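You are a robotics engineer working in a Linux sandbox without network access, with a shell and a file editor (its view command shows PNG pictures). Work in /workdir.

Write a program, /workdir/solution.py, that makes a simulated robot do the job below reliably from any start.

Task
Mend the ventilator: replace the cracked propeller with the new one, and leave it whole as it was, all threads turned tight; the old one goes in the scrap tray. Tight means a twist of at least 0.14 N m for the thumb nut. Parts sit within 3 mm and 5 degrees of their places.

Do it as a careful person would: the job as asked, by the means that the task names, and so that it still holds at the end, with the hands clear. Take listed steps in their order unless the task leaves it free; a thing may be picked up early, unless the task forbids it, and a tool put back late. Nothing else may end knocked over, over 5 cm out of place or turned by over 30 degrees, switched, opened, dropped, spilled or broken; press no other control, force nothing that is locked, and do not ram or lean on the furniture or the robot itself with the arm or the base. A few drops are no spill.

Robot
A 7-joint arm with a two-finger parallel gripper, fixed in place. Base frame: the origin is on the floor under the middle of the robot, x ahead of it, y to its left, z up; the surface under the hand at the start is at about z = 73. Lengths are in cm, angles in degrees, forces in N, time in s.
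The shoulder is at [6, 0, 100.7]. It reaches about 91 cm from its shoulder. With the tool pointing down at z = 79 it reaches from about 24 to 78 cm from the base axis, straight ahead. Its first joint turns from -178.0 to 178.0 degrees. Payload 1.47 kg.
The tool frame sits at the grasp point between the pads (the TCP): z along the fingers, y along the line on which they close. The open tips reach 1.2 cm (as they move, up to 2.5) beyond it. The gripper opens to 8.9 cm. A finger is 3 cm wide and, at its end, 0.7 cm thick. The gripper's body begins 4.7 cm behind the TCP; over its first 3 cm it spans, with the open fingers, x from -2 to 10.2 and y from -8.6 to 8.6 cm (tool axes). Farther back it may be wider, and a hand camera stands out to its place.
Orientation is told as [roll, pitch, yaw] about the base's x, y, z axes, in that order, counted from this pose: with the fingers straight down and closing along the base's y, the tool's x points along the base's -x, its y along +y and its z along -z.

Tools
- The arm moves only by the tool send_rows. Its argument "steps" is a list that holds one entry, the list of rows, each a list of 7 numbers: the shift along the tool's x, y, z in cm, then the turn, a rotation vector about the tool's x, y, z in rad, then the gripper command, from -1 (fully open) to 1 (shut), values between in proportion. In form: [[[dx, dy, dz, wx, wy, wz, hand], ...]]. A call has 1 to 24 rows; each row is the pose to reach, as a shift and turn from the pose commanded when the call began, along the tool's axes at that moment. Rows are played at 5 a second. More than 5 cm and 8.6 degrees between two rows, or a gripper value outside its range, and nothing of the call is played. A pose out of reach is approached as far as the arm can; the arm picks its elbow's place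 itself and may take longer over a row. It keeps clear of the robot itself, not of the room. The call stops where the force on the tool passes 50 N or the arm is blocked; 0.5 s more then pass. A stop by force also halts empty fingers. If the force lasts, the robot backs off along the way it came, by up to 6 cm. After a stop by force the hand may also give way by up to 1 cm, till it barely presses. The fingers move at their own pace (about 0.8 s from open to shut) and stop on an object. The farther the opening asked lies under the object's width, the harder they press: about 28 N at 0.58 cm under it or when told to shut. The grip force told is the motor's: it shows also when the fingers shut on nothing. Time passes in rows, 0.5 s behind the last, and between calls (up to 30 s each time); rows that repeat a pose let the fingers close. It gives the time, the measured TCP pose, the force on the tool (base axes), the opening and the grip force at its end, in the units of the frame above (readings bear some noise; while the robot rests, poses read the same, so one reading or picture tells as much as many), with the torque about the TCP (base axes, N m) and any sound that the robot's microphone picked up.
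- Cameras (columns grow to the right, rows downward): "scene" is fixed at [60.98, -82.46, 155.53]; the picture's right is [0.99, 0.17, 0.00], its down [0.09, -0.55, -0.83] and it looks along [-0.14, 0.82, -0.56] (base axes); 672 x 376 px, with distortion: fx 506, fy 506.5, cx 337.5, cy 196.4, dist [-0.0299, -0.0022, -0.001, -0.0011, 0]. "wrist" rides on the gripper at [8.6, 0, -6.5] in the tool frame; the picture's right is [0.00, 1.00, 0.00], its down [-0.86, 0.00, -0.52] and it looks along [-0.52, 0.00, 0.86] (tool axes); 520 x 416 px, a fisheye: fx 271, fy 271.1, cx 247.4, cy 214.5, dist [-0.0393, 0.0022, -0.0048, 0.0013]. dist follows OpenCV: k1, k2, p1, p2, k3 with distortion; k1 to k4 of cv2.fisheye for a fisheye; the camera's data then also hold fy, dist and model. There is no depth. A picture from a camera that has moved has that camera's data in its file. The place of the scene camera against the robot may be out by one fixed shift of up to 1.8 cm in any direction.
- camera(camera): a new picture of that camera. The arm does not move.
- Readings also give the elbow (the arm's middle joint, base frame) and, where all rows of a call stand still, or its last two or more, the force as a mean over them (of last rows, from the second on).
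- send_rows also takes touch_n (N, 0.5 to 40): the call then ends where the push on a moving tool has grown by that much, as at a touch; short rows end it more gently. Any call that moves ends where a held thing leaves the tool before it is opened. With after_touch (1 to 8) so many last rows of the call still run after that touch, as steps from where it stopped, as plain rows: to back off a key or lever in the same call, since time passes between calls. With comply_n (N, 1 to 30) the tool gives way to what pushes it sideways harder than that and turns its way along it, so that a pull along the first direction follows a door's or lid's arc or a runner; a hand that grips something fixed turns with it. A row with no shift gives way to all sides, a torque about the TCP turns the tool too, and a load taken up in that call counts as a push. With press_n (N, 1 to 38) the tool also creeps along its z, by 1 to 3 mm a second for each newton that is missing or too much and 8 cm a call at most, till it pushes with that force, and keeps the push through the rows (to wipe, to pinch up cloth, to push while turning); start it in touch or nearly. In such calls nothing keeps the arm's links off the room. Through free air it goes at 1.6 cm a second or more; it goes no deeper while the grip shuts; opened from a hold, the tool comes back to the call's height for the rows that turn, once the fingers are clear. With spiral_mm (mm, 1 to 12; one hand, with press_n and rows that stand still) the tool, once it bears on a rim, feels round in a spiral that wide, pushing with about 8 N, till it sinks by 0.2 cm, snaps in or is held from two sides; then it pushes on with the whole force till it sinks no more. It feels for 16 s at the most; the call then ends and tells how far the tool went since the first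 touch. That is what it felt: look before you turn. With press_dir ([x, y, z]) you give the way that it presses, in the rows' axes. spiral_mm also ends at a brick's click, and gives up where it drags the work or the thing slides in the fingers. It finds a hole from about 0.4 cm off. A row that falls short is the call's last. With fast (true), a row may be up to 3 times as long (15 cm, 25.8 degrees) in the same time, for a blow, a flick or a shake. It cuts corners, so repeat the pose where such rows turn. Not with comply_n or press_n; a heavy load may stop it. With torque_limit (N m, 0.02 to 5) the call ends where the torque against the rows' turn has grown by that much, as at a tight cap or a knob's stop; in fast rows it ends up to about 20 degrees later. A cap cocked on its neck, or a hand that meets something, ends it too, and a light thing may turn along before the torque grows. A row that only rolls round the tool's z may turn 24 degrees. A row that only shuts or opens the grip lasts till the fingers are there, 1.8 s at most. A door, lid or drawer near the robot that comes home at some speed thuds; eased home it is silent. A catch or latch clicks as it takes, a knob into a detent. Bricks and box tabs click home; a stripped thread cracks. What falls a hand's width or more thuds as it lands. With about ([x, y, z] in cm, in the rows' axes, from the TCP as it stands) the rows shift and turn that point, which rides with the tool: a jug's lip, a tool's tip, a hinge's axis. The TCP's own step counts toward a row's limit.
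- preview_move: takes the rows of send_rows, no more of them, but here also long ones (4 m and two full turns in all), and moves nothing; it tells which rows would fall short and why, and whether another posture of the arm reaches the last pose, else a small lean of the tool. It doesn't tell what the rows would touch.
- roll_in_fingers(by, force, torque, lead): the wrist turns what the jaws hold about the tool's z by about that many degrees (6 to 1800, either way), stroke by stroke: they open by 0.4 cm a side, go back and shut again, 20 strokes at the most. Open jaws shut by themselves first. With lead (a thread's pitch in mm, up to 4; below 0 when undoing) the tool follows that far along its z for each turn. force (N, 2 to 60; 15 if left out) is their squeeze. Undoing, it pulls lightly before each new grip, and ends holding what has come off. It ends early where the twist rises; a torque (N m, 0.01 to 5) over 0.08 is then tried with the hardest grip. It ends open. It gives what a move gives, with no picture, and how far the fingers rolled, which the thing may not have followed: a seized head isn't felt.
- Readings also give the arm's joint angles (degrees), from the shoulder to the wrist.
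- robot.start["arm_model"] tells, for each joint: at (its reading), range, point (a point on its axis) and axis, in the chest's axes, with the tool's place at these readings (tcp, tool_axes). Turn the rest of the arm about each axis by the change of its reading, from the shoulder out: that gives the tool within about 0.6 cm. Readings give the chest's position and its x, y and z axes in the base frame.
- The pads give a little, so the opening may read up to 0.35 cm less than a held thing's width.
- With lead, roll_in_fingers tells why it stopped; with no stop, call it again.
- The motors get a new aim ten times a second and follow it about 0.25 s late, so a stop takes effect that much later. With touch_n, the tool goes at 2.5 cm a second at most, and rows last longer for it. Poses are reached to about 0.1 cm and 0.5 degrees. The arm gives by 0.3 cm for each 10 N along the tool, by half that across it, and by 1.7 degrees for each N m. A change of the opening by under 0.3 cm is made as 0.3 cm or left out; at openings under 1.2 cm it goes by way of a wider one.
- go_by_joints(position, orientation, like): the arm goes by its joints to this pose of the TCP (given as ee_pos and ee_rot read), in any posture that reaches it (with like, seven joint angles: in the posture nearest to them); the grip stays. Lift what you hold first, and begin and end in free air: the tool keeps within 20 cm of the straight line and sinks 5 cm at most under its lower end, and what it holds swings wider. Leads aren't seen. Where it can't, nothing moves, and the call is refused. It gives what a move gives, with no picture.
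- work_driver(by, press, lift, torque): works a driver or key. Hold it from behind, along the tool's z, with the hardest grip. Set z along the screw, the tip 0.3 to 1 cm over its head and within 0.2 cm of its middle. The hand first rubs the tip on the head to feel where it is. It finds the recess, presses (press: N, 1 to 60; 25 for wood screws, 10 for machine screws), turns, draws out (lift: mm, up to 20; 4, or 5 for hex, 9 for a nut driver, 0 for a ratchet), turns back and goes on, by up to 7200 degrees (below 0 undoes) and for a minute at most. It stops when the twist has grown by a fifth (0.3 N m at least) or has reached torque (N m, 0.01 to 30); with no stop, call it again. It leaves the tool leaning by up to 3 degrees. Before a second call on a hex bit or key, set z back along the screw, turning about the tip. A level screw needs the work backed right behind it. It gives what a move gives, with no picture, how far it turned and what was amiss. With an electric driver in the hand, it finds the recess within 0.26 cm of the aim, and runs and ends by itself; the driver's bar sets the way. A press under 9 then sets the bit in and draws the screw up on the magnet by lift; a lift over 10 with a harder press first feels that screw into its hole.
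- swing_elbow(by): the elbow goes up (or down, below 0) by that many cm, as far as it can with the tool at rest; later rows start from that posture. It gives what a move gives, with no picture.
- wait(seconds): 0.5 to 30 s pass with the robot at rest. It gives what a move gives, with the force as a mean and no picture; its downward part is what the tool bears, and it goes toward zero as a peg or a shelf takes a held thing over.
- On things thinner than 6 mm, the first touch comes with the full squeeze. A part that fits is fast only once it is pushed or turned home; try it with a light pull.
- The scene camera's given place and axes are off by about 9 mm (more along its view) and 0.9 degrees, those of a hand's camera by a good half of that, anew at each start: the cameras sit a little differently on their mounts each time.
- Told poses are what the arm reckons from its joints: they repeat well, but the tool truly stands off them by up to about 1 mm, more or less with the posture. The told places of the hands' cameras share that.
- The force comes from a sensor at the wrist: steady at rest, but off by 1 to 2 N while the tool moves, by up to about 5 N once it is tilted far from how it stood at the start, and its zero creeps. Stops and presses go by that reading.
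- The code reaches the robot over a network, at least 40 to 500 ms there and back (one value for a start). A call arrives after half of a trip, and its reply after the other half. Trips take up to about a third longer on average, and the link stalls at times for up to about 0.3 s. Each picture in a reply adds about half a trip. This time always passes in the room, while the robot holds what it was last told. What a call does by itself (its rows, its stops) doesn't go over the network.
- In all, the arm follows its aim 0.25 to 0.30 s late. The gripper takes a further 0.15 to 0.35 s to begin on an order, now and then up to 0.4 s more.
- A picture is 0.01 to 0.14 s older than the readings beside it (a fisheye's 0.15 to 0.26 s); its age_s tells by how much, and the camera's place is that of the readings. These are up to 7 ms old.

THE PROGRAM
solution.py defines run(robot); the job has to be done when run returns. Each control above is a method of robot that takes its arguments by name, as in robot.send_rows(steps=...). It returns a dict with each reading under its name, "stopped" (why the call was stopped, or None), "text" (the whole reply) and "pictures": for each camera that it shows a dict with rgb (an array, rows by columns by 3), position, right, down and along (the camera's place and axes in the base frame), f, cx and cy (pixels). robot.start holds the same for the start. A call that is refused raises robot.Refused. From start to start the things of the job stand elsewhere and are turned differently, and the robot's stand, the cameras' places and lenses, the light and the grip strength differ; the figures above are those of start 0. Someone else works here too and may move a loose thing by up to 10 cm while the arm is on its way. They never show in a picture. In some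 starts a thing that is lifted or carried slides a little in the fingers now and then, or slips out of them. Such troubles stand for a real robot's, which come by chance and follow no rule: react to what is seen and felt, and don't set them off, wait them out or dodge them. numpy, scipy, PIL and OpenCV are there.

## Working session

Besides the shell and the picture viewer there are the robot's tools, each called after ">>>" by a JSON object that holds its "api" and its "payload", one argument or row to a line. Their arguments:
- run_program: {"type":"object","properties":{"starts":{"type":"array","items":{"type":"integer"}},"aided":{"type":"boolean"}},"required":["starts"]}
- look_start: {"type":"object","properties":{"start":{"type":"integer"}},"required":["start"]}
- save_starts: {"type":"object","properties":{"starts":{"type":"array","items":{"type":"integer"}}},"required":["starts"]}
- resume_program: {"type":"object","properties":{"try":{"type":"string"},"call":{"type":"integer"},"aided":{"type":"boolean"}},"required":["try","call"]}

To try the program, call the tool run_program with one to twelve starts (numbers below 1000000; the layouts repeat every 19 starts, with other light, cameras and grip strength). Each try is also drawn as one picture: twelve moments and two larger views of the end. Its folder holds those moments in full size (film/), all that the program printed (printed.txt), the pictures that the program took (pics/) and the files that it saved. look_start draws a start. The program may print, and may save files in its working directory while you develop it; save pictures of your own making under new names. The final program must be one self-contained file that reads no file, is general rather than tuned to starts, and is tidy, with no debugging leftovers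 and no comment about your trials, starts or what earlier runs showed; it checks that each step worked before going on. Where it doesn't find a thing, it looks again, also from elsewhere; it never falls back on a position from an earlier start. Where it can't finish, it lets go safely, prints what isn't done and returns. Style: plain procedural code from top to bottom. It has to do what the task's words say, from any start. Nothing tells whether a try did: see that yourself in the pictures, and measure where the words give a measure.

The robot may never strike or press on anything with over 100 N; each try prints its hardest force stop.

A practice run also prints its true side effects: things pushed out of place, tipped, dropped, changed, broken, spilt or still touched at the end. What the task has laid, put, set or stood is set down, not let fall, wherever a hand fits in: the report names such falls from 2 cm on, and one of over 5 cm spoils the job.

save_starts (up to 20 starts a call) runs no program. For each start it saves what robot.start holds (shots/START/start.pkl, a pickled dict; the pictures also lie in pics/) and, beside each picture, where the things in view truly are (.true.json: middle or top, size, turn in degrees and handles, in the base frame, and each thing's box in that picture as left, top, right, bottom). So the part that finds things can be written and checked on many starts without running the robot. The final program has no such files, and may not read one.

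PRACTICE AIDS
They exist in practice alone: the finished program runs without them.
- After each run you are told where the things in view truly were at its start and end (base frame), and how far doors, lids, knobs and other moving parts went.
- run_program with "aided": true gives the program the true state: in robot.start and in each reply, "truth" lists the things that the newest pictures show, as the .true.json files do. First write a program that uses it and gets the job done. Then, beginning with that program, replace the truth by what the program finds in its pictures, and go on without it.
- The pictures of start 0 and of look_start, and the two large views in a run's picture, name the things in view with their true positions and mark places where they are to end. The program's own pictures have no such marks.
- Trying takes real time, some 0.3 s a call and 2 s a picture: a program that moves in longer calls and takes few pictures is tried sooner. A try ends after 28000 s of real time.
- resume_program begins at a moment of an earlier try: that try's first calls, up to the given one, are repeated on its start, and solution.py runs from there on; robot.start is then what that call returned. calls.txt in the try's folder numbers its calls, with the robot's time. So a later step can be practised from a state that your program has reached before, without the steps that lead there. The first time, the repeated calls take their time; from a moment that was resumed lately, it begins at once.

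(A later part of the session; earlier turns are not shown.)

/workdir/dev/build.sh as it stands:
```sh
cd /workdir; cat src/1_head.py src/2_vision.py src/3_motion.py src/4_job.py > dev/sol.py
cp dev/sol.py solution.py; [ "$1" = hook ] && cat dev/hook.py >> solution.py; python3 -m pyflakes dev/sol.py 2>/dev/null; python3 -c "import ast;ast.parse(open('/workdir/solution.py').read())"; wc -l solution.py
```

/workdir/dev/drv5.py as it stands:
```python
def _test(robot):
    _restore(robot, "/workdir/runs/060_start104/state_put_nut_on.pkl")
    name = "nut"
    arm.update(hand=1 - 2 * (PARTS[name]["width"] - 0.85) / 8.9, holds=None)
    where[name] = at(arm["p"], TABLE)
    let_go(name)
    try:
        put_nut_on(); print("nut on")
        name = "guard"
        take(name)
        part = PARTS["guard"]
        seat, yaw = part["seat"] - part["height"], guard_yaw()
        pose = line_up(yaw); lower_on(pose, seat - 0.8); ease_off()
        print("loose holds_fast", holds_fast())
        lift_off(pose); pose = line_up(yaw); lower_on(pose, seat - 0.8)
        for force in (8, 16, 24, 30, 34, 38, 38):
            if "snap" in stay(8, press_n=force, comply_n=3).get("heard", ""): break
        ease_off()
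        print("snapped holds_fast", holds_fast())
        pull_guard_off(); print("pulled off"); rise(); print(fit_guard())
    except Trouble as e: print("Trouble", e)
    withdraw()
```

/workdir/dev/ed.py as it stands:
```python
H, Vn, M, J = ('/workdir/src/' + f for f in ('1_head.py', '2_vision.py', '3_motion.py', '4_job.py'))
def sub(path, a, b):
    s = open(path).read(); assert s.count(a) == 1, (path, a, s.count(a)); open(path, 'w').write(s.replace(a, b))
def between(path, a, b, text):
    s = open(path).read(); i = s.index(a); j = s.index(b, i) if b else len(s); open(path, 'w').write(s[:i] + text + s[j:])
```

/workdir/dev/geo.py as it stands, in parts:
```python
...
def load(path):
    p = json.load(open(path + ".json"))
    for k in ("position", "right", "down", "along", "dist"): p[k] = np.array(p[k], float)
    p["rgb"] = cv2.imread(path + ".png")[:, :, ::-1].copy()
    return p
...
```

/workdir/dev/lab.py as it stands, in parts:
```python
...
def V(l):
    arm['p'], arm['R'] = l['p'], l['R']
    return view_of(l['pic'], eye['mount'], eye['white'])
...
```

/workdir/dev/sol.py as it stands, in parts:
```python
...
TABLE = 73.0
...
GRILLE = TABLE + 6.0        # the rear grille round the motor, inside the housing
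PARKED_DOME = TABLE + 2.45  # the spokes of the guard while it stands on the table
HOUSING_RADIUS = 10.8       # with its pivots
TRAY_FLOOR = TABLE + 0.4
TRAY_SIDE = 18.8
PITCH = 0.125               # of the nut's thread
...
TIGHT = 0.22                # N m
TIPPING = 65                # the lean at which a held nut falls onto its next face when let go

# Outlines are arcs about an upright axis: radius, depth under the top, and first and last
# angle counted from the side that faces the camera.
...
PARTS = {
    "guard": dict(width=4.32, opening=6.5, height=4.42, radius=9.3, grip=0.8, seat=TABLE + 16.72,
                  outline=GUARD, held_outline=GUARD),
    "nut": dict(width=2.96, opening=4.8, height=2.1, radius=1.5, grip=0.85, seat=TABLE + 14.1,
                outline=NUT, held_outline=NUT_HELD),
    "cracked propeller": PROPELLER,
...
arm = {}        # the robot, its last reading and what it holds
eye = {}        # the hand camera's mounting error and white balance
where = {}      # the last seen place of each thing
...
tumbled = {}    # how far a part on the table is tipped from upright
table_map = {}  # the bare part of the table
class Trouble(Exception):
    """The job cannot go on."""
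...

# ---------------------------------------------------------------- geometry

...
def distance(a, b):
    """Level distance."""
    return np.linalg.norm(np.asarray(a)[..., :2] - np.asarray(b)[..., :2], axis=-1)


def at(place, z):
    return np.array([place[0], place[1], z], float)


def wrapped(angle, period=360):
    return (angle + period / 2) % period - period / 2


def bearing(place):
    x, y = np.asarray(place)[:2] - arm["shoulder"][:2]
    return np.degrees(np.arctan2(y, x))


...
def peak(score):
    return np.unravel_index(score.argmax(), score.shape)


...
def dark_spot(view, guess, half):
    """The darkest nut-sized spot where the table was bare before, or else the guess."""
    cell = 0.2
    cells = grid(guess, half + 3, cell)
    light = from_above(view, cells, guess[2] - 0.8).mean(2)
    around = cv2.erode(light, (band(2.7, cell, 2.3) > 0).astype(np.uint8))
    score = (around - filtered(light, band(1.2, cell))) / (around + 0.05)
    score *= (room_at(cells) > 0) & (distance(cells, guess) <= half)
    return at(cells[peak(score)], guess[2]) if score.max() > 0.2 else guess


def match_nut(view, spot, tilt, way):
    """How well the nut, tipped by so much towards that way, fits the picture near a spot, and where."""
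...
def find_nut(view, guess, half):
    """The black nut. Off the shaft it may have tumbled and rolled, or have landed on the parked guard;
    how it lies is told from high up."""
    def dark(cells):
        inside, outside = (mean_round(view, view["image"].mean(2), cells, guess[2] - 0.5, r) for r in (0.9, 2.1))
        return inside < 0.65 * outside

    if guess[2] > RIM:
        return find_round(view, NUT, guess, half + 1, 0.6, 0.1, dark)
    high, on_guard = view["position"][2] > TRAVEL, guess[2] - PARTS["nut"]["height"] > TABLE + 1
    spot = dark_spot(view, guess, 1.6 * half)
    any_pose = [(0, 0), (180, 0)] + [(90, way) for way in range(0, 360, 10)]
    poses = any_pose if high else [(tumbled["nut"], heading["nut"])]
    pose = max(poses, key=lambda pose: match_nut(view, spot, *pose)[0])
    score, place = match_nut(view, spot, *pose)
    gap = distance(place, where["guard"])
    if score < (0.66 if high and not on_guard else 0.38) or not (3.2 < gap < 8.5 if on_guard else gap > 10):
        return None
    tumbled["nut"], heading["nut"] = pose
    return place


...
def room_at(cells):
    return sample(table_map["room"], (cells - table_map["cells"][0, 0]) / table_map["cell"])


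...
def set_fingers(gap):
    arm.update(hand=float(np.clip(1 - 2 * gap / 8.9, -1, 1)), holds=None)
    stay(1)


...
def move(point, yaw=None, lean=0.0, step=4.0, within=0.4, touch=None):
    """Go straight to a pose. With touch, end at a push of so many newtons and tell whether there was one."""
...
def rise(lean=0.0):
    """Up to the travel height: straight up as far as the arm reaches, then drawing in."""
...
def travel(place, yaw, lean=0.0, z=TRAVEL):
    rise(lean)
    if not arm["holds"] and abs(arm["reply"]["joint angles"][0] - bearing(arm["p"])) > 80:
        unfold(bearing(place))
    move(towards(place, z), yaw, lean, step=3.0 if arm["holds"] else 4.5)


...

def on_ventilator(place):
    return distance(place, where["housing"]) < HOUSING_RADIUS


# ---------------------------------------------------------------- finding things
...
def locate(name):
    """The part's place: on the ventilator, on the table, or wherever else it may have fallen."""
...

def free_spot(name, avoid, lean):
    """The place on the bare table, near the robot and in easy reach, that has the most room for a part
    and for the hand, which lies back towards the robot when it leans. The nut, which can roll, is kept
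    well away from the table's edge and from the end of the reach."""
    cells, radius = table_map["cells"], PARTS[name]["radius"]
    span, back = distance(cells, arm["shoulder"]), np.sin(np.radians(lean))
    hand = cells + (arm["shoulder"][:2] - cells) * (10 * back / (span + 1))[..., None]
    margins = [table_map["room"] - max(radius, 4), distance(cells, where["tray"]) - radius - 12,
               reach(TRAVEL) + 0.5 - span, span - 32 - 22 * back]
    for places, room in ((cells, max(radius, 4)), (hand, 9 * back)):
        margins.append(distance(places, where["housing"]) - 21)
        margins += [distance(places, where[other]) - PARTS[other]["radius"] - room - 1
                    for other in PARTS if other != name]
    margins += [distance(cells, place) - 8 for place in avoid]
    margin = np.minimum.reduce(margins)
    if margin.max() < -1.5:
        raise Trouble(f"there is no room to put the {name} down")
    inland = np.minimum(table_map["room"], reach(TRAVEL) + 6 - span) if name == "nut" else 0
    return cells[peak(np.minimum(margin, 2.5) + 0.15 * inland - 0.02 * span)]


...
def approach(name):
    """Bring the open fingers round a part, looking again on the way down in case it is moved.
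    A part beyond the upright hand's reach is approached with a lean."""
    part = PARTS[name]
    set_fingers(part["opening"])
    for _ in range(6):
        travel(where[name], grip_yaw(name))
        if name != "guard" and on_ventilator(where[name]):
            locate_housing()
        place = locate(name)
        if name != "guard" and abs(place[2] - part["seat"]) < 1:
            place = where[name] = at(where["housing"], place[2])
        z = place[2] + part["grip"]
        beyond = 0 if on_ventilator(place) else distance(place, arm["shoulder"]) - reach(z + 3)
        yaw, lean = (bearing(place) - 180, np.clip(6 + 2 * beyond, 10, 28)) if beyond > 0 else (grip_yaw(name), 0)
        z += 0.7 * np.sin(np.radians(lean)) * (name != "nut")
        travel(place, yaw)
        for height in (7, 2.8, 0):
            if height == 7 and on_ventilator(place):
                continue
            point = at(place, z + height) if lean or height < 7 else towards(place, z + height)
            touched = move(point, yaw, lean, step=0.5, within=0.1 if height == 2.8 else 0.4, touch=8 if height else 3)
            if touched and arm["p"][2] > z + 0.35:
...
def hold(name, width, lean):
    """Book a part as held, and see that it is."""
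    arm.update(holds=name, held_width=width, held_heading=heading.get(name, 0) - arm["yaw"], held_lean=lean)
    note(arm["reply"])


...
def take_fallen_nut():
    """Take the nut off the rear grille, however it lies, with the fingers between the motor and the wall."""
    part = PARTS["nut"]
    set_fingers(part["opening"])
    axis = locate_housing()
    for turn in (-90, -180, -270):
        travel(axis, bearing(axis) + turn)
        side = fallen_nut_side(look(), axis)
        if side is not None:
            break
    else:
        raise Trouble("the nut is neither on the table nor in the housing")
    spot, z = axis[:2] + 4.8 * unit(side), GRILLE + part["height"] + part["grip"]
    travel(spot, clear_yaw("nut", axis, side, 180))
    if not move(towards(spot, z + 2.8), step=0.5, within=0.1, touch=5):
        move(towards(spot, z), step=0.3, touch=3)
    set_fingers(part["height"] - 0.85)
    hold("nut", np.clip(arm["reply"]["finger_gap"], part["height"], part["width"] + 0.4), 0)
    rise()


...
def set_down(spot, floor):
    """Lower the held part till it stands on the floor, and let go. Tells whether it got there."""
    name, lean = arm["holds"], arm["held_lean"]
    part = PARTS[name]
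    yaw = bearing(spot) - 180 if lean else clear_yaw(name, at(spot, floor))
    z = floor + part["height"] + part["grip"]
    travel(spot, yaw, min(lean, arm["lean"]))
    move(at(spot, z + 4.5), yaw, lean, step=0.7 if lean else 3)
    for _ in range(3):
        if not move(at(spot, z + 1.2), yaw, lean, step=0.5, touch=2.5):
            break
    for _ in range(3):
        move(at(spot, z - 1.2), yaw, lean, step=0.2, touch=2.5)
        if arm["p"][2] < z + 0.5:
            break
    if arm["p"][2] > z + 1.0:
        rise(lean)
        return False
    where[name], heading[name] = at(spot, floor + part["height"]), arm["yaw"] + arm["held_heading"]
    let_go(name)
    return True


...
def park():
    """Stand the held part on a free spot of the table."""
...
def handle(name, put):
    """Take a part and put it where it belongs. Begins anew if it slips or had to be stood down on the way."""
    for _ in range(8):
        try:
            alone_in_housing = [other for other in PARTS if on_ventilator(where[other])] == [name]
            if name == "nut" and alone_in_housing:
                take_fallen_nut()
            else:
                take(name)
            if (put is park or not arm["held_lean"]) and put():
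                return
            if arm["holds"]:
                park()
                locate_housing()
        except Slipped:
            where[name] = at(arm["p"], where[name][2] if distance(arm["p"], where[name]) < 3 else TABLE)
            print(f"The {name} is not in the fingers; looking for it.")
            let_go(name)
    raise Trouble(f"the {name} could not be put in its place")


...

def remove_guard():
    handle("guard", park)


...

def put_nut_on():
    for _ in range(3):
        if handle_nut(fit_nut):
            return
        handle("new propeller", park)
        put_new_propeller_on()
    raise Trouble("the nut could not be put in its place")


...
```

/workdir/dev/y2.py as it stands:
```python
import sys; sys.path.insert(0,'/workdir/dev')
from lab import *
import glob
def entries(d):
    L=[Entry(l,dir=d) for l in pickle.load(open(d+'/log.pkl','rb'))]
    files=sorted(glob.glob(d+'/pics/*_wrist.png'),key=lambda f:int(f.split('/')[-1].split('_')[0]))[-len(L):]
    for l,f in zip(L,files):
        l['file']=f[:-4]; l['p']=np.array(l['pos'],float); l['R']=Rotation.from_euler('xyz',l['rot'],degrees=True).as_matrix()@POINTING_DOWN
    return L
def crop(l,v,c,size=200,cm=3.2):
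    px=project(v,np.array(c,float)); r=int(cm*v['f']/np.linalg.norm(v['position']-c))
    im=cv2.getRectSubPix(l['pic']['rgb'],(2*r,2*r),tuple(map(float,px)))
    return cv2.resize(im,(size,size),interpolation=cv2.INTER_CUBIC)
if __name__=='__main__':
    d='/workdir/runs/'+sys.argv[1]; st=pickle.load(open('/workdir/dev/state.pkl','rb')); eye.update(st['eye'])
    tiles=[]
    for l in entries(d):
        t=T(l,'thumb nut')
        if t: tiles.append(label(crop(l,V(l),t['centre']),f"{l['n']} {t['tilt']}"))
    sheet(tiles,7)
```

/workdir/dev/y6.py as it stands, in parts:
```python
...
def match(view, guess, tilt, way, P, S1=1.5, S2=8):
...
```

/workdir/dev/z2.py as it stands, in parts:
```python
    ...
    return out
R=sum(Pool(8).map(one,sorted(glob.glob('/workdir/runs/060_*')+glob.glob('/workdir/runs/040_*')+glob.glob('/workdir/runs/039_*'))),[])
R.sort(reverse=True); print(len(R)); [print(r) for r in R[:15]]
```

```bash
cd /workdir/dev; cat > e73.py <<'EOF'
from ed import *
sub(H, '''HOUSING_RADIUS = 10.8       # with its pivots
''', '''HOUSING_RADIUS = 10.8       # with its pivots
FOOT_RADIUS = 8.3           # a nut on the table comes no nearer to the axis than this
''')
sub(H, '''TIPPING = 65                # the lean at which a held nut falls onto its next face when let go
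''', '''TIPPING = 65                # the lean at which a held nut falls onto its next face when let go
LEANING_AWAY = -28          # the lean at which the fingers get under the housing's side
''')
sub(M, '''def on_ventilator(place):
    return distance(place, where["housing"]) < HOUSING_RADIUS
''', '''def on_ventilator(place):
    """Only the nut is low enough to lie on the table under the housing's side."""
    return distance(place, where["housing"]) < (HOUSING_RADIUS if place[2] > TABLE + 3 else FOOT_RADIUS)
''')
sub(Vn, '''    """The darkest nut-sized spot where the table was bare before, or else the guess."""''',
 '''    """The darkest nut-sized spot where the table was bare before, or round the ventilator's foot."""''')
sub(Vn, '''    score *= (room_at(cells) > 0) & (distance(cells, guess) <= half)
    return at(cells[peak(score)], guess[2]) if score.max() > 0.2 else guess
''', '''    gap = distance(cells, where["housing"])
    score *= ((room_at(cells) > 0) | (gap < 13)) & (gap > FOOT_RADIUS) & (distance(cells, guess) <= half)
    return at(cells[peak(score)], guess[2])
''')
sub(Vn, '''    spot = dark_spot(view, guess, 1.6 * half)
''', '')
sub(Vn, '''    pose = max(poses, key=lambda pose: match_nut(view, spot, *pose)[0])
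    score, place = match_nut(view, spot, *pose)
''', '''    matches = [(*match_nut(view, spot, *pose), pose) for spot in (guess, dark_spot(view, guess, 1.6 * half))
               for pose in poses]
    score, place, pose = max(matches, key=lambda match: match[0])
''')
sub(J, '''            where[name] = at(arm["p"], where[name][2] if distance(arm["p"], where[name]) < 3 else TABLE)
''', '''            where[name] = at(arm["p"], where[name][2] if distance(arm["p"], where[name]) < 3 else GRILLE)
''')
EOF
python3 e73.py; sh build.sh hook; grep -n "on_ventilator\|clear_yaw(" ../src/*.py | cut -c1-170
cat > z6.py <<'EOF'
from y2 import *
from multiprocessing import Pool
import sol
any_pose = [(0, 0), (180, 0)] + [(90, way) for way in range(0, 360, 10)]
def one(d):
    try: st=pickle.load(open(d+'/state_remove_nut.pkl','rb'))
    except Exception: return []
    eye.update(st['eye']); table_map.update(st['table_map']); where.update(st['where']); arm.update(st['arm'])
    out=[]
    for l in entries(d):
        if l['n']<st['n'] or l['pos'][2]<93 or l['gap']<4.5: continue
        n=T(l,'thumb nut'); v=V(l)
        near = n and n['centre'][2]<75 and distance(n['centre'],where['housing'])<14
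        guess=at(l['pos'],TABLE+2.1); half=12+l['pos'][2]-94
        if distance(guess,where['housing'])>34: continue
        spot=dark_spot(v,guess,1.6*half)
        s,p,pose=max([(*match_nut(v,sp,*pose),pose) for sp in (guess,spot) for pose in any_pose],key=lambda m:m[0])
        err=float(distance(p,n['centre'])) if n and n['centre'][2]<75 else 99
        out.append(('near' if near else 'other',d[-12:],l['n'],round(float(s),2),round(err,1),pose,n and n['tilt'],round(float(distance(p,where['housing'])),1),round(float(distance(p,where['guard'])),1),round(float(distance(p,where['new propeller'])),1)))
    return out
R=sum(Pool(8).map(one,sorted(glob.glob('/workdir/runs/06[023]_*'))),[])
for r in R:
    if r[0]=='near' and r[2]<250 and not (r[1].endswith(('143','149')) and r[2]>150): print(r)
F=sorted([r for r in R if r[4]>1.5],key=lambda r:-r[3]); print(len(F)); [print(r) for r in F[:14]]
EOF
time python3 z6.py
```

```text
1252 solution.py
../src/3_motion.py:113:def clear_yaw(name, place, wanted=0, period=5, liked=-60):
../src/3_motion.py:124:    if on_ventilator(place):
../src/3_motion.py:129:def on_ventilator(place):
../src/4_job.py:96:        if on_ventilator(where[name]):
../src/4_job.py:104:            if place is not None and (guess[2] > TABLE + 8 or not on_ventilator(place)):
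../src/4_job.py:141:        if name != "guard" and on_ventilator(where[name]):
../src/4_job.py:147:        beyond = 0 if on_ventilator(place) else distance(place, arm["shoulder"]) - reach(z + 3)
../src/4_job.py:152:            if height == 7 and on_ventilator(place):
../src/4_job.py:158:            seen = place if on_ventilator(place) else FINDERS[name](look(), place, 11 if height else 2)
../src/4_job.py:173:        return clear_yaw(name, where[name], heading[name], 180, wrapped(heading[name] - bearing(where[name])) - 180)
../src/4_job.py:175:        return clear_yaw(name, where[name], heading[name] + 45, 90)
../src/4_job.py:176:    return clear_yaw(name, where[name])
../src/4_job.py:189:    fitted, lean = on_ventilator(where[name]), arm["lean"] * (arm["lean"] > 5)
../src/4_job.py:220:    travel(spot, clear_yaw("nut", axis, side, 180))
../src/4_job.py:265:    yaw = bearing(spot) - 180 if lean else clear_yaw(name, at(spot, floor))
../src/4_job.py:304:            alone_in_housing = [other for other in PARTS if on_ventilator(where[other])] == [name]
../src/4_job.py:326:    travel(where["tray"], clear_yaw(name, where["tray"]))
../src/4_job.py:392:    yaw = clear_yaw(name, where["housing"], heading["fitted blades"] - arm["held_heading"], 90)
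../src/4_job.py:515:    if on_ventilator(where["nut"]):
('near', '/062_start78', 103, 0.57, 0.1, (90, 240), 90, 10.4, 29.9, 19.8)
('near', '/062_start78', 106, 0.63, 0.1, (90, 240), 90, 10.3, 29.9, 19.8)
('near', '/062_start78', 110, 0.76, 0.2, (90, 240), 90, 10.3, 30.0, 19.8)
('near', '/062_start78', 114, 0.58, 0.4, (90, 60), 90, 10.2, 30.1, 19.7)
('near', '/062_start78', 117, 0.52, 0.1, (90, 240), 90, 10.3, 29.9, 19.8)
('near', '/062_start78', 120, 0.68, 0.1, (90, 240), 90, 10.4, 29.9, 19.7)
('near', '/062_start78', 124, 0.55, 0.1, (90, 240), 90, 10.4, 29.9, 19.8)
('near', '/062_start78', 130, 0.53, 10.7, (90, 100), 90, 1.5, 40.1, 29.7)
('near', '/062_start78', 132, 0.52, 10.7, (90, 100), 90, 1.6, 40.1, 29.7)
('near', '/062_start78', 162, 0.35, 22.6, (90, 190), 90, 17.8, 45.3, 41.8)
('near', '/062_start78', 165, 0.35, 26.3, (90, 200), 90, 18.2, 52.4, 46.0)
('near', '/062_start78', 168, 0.17, 9.1, (180, 0), 90, 1.4, 38.8, 27.7)
('near', '/062_start78', 171, 0.4, 2.6, (90, 40), 90, 9.1, 31.8, 20.0)
('near', '063_start141', 227, 0.62, 0.2, (180, 0), 162, 9.0, 37.3, 17.6)
('near', '063_start141', 230, 0.68, 0.3, (180, 0), 162, 8.9, 37.3, 17.6)
('near', '063_start141', 234, 0.54, 0.1, (180, 0), 162, 9.0, 37.2, 17.5)
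('near', '063_start141', 238, 0.66, 0.2, (180, 0), 162, 9.0, 37.3, 17.6)
('near', '063_start141', 241, 0.42, 0.3, (180, 0), 162, 9.2, 37.1, 17.4)
('near', '063_start141', 244, 0.57, 0.2, (180, 0), 162, 9.1, 37.2, 17.5)
('near', '063_start141', 248, 0.73, 0.2, (180, 0), 162, 9.0, 37.3, 17.6)
('near', '063_start143', 123, 0.86, 0.2, (0, 0), 0, 12.5, 32.0, 13.2)
('near', '063_start143', 126, 0.28, 1.1, (90, 110), 0, 13.5, 31.2, 12.1)
('near', '063_start143', 129, 0.8, 0.2, (0, 0), 0, 12.6, 31.9, 13.1)
('near', '063_start143', 146, 0.88, 0.2, (0, 0), 0, 12.5, 32.0, 13.2)
('near', '063_start145', 127, 0.84, 0.1, (0, 0), 0, 10.5, 36.6, 16.5)
('near', '063_start145', 131, 0.83, 0.1, (0, 0), 0, 10.5, 36.7, 16.5)
('near', '063_start145', 135, 0.83, 0.1, (0, 0), 0, 10.5, 36.7, 16.6)
('near', '063_start145', 139, 0.77, 0.1, (0, 0), 0, 10.5, 36.7, 16.6)
('near', '063_start145', 142, 0.76, 0.1, (0, 0), 0, 10.5, 36.7, 16.6)
('near', '063_start145', 145, 0.83, 0.2, (0, 0), 0, 10.6, 36.6, 16.4)
('near', '063_start145', 149, 0.76, 0.1, (0, 0), 0, 10.5, 36.7, 16.6)
('near', '063_start149', 143, 0.88, 0.1, (90, 240), 90, 13.4, 31.6, 11.6)
('near', '063_start149', 146, 0.83, 0.0, (90, 230), 90, 13.4, 31.7, 11.6)
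('near', '063_start150', 121, 0.85, 0.2, (0, 0), 0, 9.8, 14.1, 22.4)
('near', '063_start150', 125, 0.82, 0.0, (0, 0), 0, 9.8, 14.1, 22.5)
('near', '063_start150', 129, 0.84, 0.2, (0, 0), 0, 9.7, 14.2, 22.4)
('near', '063_start150', 133, 0.83, 0.1, (0, 0), 0, 9.8, 14.1, 22.6)
('near', '063_start150', 136, 0.88, 0.2, (0, 0), 0, 9.7, 14.2, 22.4)
('near', '063_start150', 139, 0.79, 0.2, (0, 0), 0, 9.8, 14.1, 22.3)
('near', '063_start150', 143, 0.82, 0.1, (0, 0), 0, 9.8, 14.1, 22.6)
452
('other', '063_start140', 133, 0.91, 99, (180, 0), None, 18.5, 35.0, 20.1)
('other', '063_start140', 130, 0.9, 99, (180, 0), None, 18.6, 35.0, 20.1)
('other', '063_start148', 139, 0.86, 99, (180, 0), None, 20.3, 32.6, 13.9)
('other', '063_start148', 142, 0.84, 99, (180, 0), None, 20.4, 32.5, 13.9)
('other', '060_start104', 336, 0.71, 99, (0, 0), 5, 29.4, 5.8, 19.3)
('other', '060_start124', 131, 0.7, 36.9, (90, 140), 0, 13.7, 58.1, 38.4)
('other', '063_start147', 148, 0.7, 99, (90, 230), 81, 5.4, 45.5, 27.5)
('other', '060_start104', 343, 0.64, 99, (0, 0), 5, 29.5, 6.5, 18.2)
('other', '060_start104', 333, 0.62, 99, (0, 0), 5, 30.4, 6.9, 19.1)
('other', '060_start104', 339, 0.62, 99, (0, 0), 5, 29.5, 5.7, 19.7)
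('other', '063_start142', 190, 0.56, 44.6, (90, 330), 0, 1.6, 22.4, 30.9)
('other', '063_start146', 140, 0.55, 99, (90, 290), 86, 7.8, 41.5, 22.7)
('other', '060_start109', 104, 0.53, 48.7, (90, 330), 0, 36.9, 76.0, 63.5)
('near', '/062_start78', 130, 0.53, 10.7, (90, 100), 90, 1.5, 40.1, 29.7)
real	1m27.828s
user	2m50.868s
sys	0m0.930s
```

```bash
cd /workdir/dev; sed -i 's/^for r in R:$/pickle.dump(R,open("z6.pkl","wb"))\nfor r in []:/' z6.py; sed -i 's#/workdir/runs/06\[023\]_\*#/workdir/runs/0[46][023]_*#' z6.py; python3 z6.py >/dev/null; python3 - <<'EOF'
import pickle
R=pickle.load(open('/workdir/dev/z6.pkl','rb'))
F=sorted([r for r in R if r[4]>1.5 and 8.3<r[7]<13.5],key=lambda r:-r[3]); print(len(R),len(F)); [print(r) for r in F[:10]]
EOF
```

```text
843 38
('other', '040_start103', 135, 0.59, 25.8, (90, 320), 0, 12.9, 58.3, 39.4)
('other', '040_start100', 135, 0.58, 61.8, (90, 310), 0, 12.8, 32.6, 46.6)
('other', '040_start101', 137, 0.52, 21.2, (90, 320), 0, 12.5, 56.3, 36.4)
('other', '042_start200', 111, 0.51, 33.4, (90, 30), 0, 12.1, 54.0, 37.5)
('other', '042_start200', 113, 0.5, 33.4, (90, 30), 0, 12.1, 54.0, 37.5)
('other', '060_start116', 167, 0.5, 35.0, (90, 40), 0, 12.2, 51.8, 41.1)
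('other', '060_start109', 279, 0.48, 99, (90, 160), 0, 11.7, 59.5, 42.9)
('other', '042_start200', 171, 0.47, 33.5, (90, 320), 0, 12.3, 54.2, 37.7)
('other', '062_start131', 134, 0.47, 50.0, (90, 320), 0, 12.7, 34.5, 40.7)
('other', '062_start136', 136, 0.47, 33.9, (0, 0), 0, 12.4, 55.3, 36.7)
```

```bash
cd /workdir/dev; cat > e74.py <<'EOF'
from ed import *
sub(Vn, '''    if score < (0.66 if high and not on_guard else 0.38) or not (3.2 < gap < 8.5 if on_guard else gap > 10):
''', '''    least = 0.66 if np.linalg.norm(place - where["nut"]) > 1 else 0.5 if high else 0.38
    if score < least or not (3.2 < gap < 8.5 if on_guard else gap > 10):
''')
sub(Vn, '''    """The black nut. Off the shaft it may have tumbled and rolled, or have landed on the parked guard;
    how it lies is told from high up."""''', '''    """The black nut. Off the shaft it may have tumbled and rolled, or have landed on the parked guard.
    How it lies is told from high up, and a new place takes a better match than the known one."""''')
sub(J, '''        place = locate(name)
        if name != "guard" and abs(place[2] - part["seat"]) < 1:
''', '''        place = locate(name)
        if name == "nut" and not on_ventilator(place) and distance(place, where["housing"]) < 18:
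            fetch_nut_from_foot(place)
            continue
        if name != "guard" and abs(place[2] - part["seat"]) < 1:
''')
sub(J, '''    set_fingers(part["height"] - 0.85)
    hold("nut", np.clip(arm["reply"]["finger_gap"], part["height"], part["width"] + 0.4), 0)
    rise()
''', '''    pinch_nut()
    rise()


def fetch_nut_from_foot(place):
    """Move a nut that has rolled up to the ventilator to a free spot, with the hand leaning away from the housing."""
    axis = where["housing"]
    radius = max(distance(place, axis) + 0.5, 10.2)
    outward = (place - axis)[:2] / distance(place, axis)
    grip = at(axis[:2] + radius * outward, place[2] + 1.0)
    clear = grip + at(4.5 * outward, 6)
    side = wrapped(np.degrees(np.arctan2(outward[1], outward[0])) - bearing(place))
    yaw = bearing(place) - 180 + np.clip(side, -158, 158)
    travel(clear, yaw)
    if move(clear, yaw, LEANING_AWAY, step=0.5, touch=4):
        raise Trouble("there is no room for the hand beside the nut")
    move(grip, yaw, LEANING_AWAY, step=0.3, touch=3)
    try:
        pinch_nut()
    finally:
        move(clear, yaw, LEANING_AWAY, step=1)
    park()


def pinch_nut():
    """Shut the fingers on the nut, however it lies."""
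    part = PARTS["nut"]
    set_fingers(part["height"] - 0.85)
    tumbled.pop("nut", None)
    hold("nut", np.clip(arm["reply"]["finger_gap"], part["height"], part["width"] + 0.4), 0)
''')
sub(J, "if not move(at(spot, z + 1.2), yaw, lean, step=0.5, touch=2.5):", "if not move(at(spot, z + 1.5), yaw, lean, step=0.5, touch=2.5):")
sub(J, 'if arm["p"][2] > z + 1.0:', 'if arm["p"][2] > z + 1.3:')
EOF
python3 e74.py; sh build.sh hook
cat > z7.py <<'EOF'
from y2 import *
import sol
src=open('/workdir/dev/sol.py').read()
i=src.index('def free_spot'); j=src.index('# ------',i)
f=src[i:j].replace('return cells[peak(np.minimum(margin, 2.5) + 0.15 * inland - 0.02 * span)]','k=peak(np.minimum(margin, 2.5) + 0.15 * inland - 0.02 * span); return cells[k], margin[k]')
exec(f.replace('def free_spot','def fs0'),sol.__dict__)
exec(f.replace('def free_spot','def fs1').replace('    margin = np','    margins.append(distance(cells, where["tray"]) - distance(cells, where["housing"]) - 4)\n    margin = np'),sol.__dict__)
seen=set()
for d in sorted(glob.glob('/workdir/runs/06[02]_*')+glob.glob('/workdir/runs/040_*')):
    k=int(d.split('start')[1])
    if k%19 in seen or not os.path.exists(d+'/state_put_nut_on.pkl'): continue
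    seen.add(k%19); out=[]
    for step,name,lean in (('remove_guard','guard',0),('remove_nut','nut',0),('put_nut_on','nut',0),('put_nut_on','nut',65)):
        st=pickle.load(open(d+f'/state_{step}.pkl','rb')); table_map.update(st['table_map']); where.update(st['where']); arm.update(st['arm'])
        r=[]
        for fs in (sol.fs0,sol.fs1):
            try: s,m=fs(name,[],lean); r.append(f"{s[0]:.0f},{s[1]:.0f} m{m:.1f} h{distance(s,where['housing']):.0f}")
            except Trouble: r.append('none')
        out.append(r[0] if r[0]==r[1] else r[0]+' => '+r[1])
    print(k,' | '.join(out))
EOF
python3 z7.py
```

```text
1283 solution.py
100 51,20 m1.3 h22 | 72,-6 m2.5 h49 | 65,12 m2.6 h31 | 69,2 m2.7 h41
101 73,0 m2.5 h44 | 52,16 m2.5 h23 | 62,17 m3.5 h24 | 62,17 m3.5 h24
102 68,-9 m2.7 h47 | 66,19 m2.6 h24 | 61,8 m4.3 h29 | 61,8 m3.4 h29
103 73,-1 m1.7 h46 | 54,18 m2.6 h24 | 62,18 m3.6 h25 | 62,18 m3.6 h25
104 45,21 m2.5 h24 | 63,6 m2.6 h42 | 61,14 m2.6 h34 | 65,3 m2.7 h46
105 72,-6 m2.4 h44 | 51,6 m2.1 h23 | 63,10 m4.2 h26 | 63,9 m2.6 h27
106 72,8 m2.4 h50 | 54,28 m2.6 h24 | 58,28 m4.8 h26 | 58,28 m4.8 h26
107 66,-7 m2.6 h47 | 45,11 m2.5 h24 | 59,11 m4.2 h29 | 59,11 m2.5 h29
108 71,9 m2.8 h46 | 47,23 m0.7 h22 | 59,25 m5.0 h26 | 59,25 m3.9 h26
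97 64,-5 m2.7 h40 | 54,8 m2.4 h23 | 63,12 m2.6 h26 | 58,9 m1.1 h25
98 68,-9 m2.8 h44 | 52,9 m2.6 h24 | 62,7 m2.6 h27 | 62,7 m2.6 h27
99 70,-4 m2.7 h47 | 53,14 m2.5 h24 | 62,12 m4.7 h28 | 62,12 m4.5 h28
109 72,-13 m2.1 h51 | 53,9 m2.5 h24 | 61,7 m7.1 h28 | 61,7 m4.0 h28
112 53,28 m2.5 h24 | 65,17 m2.7 h37 | 65,17 m2.7 h37 | 69,9 m2.7 h45
113 73,5 m1.5 h46 | 54,24 m2.7 h24 | 60,25 m2.6 h24 | 60,25 m2.6 h24
115 57,2 m2.5 h24 | 69,-11 m2.7 h40 | 69,-11 m2.7 h40 | 71,-20 m1.4 h50
129 66,-7 m2.8 h48 | 40,13 m2.5 h24 | 59,11 m4.2 h30 | 60,11 m2.8 h30
130 60,-0 m2.7 h45 | 37,16 m2.6 h24 | 57,16 m2.7 h30 | 57,21 m2.6 h26
133 51,7 m1.5 h23 | 27,29 m2.8 h24 => 68,-10 m2.8 h43 | 65,-1 m2.5 h34 | 69,-14 m2.6 h47
```

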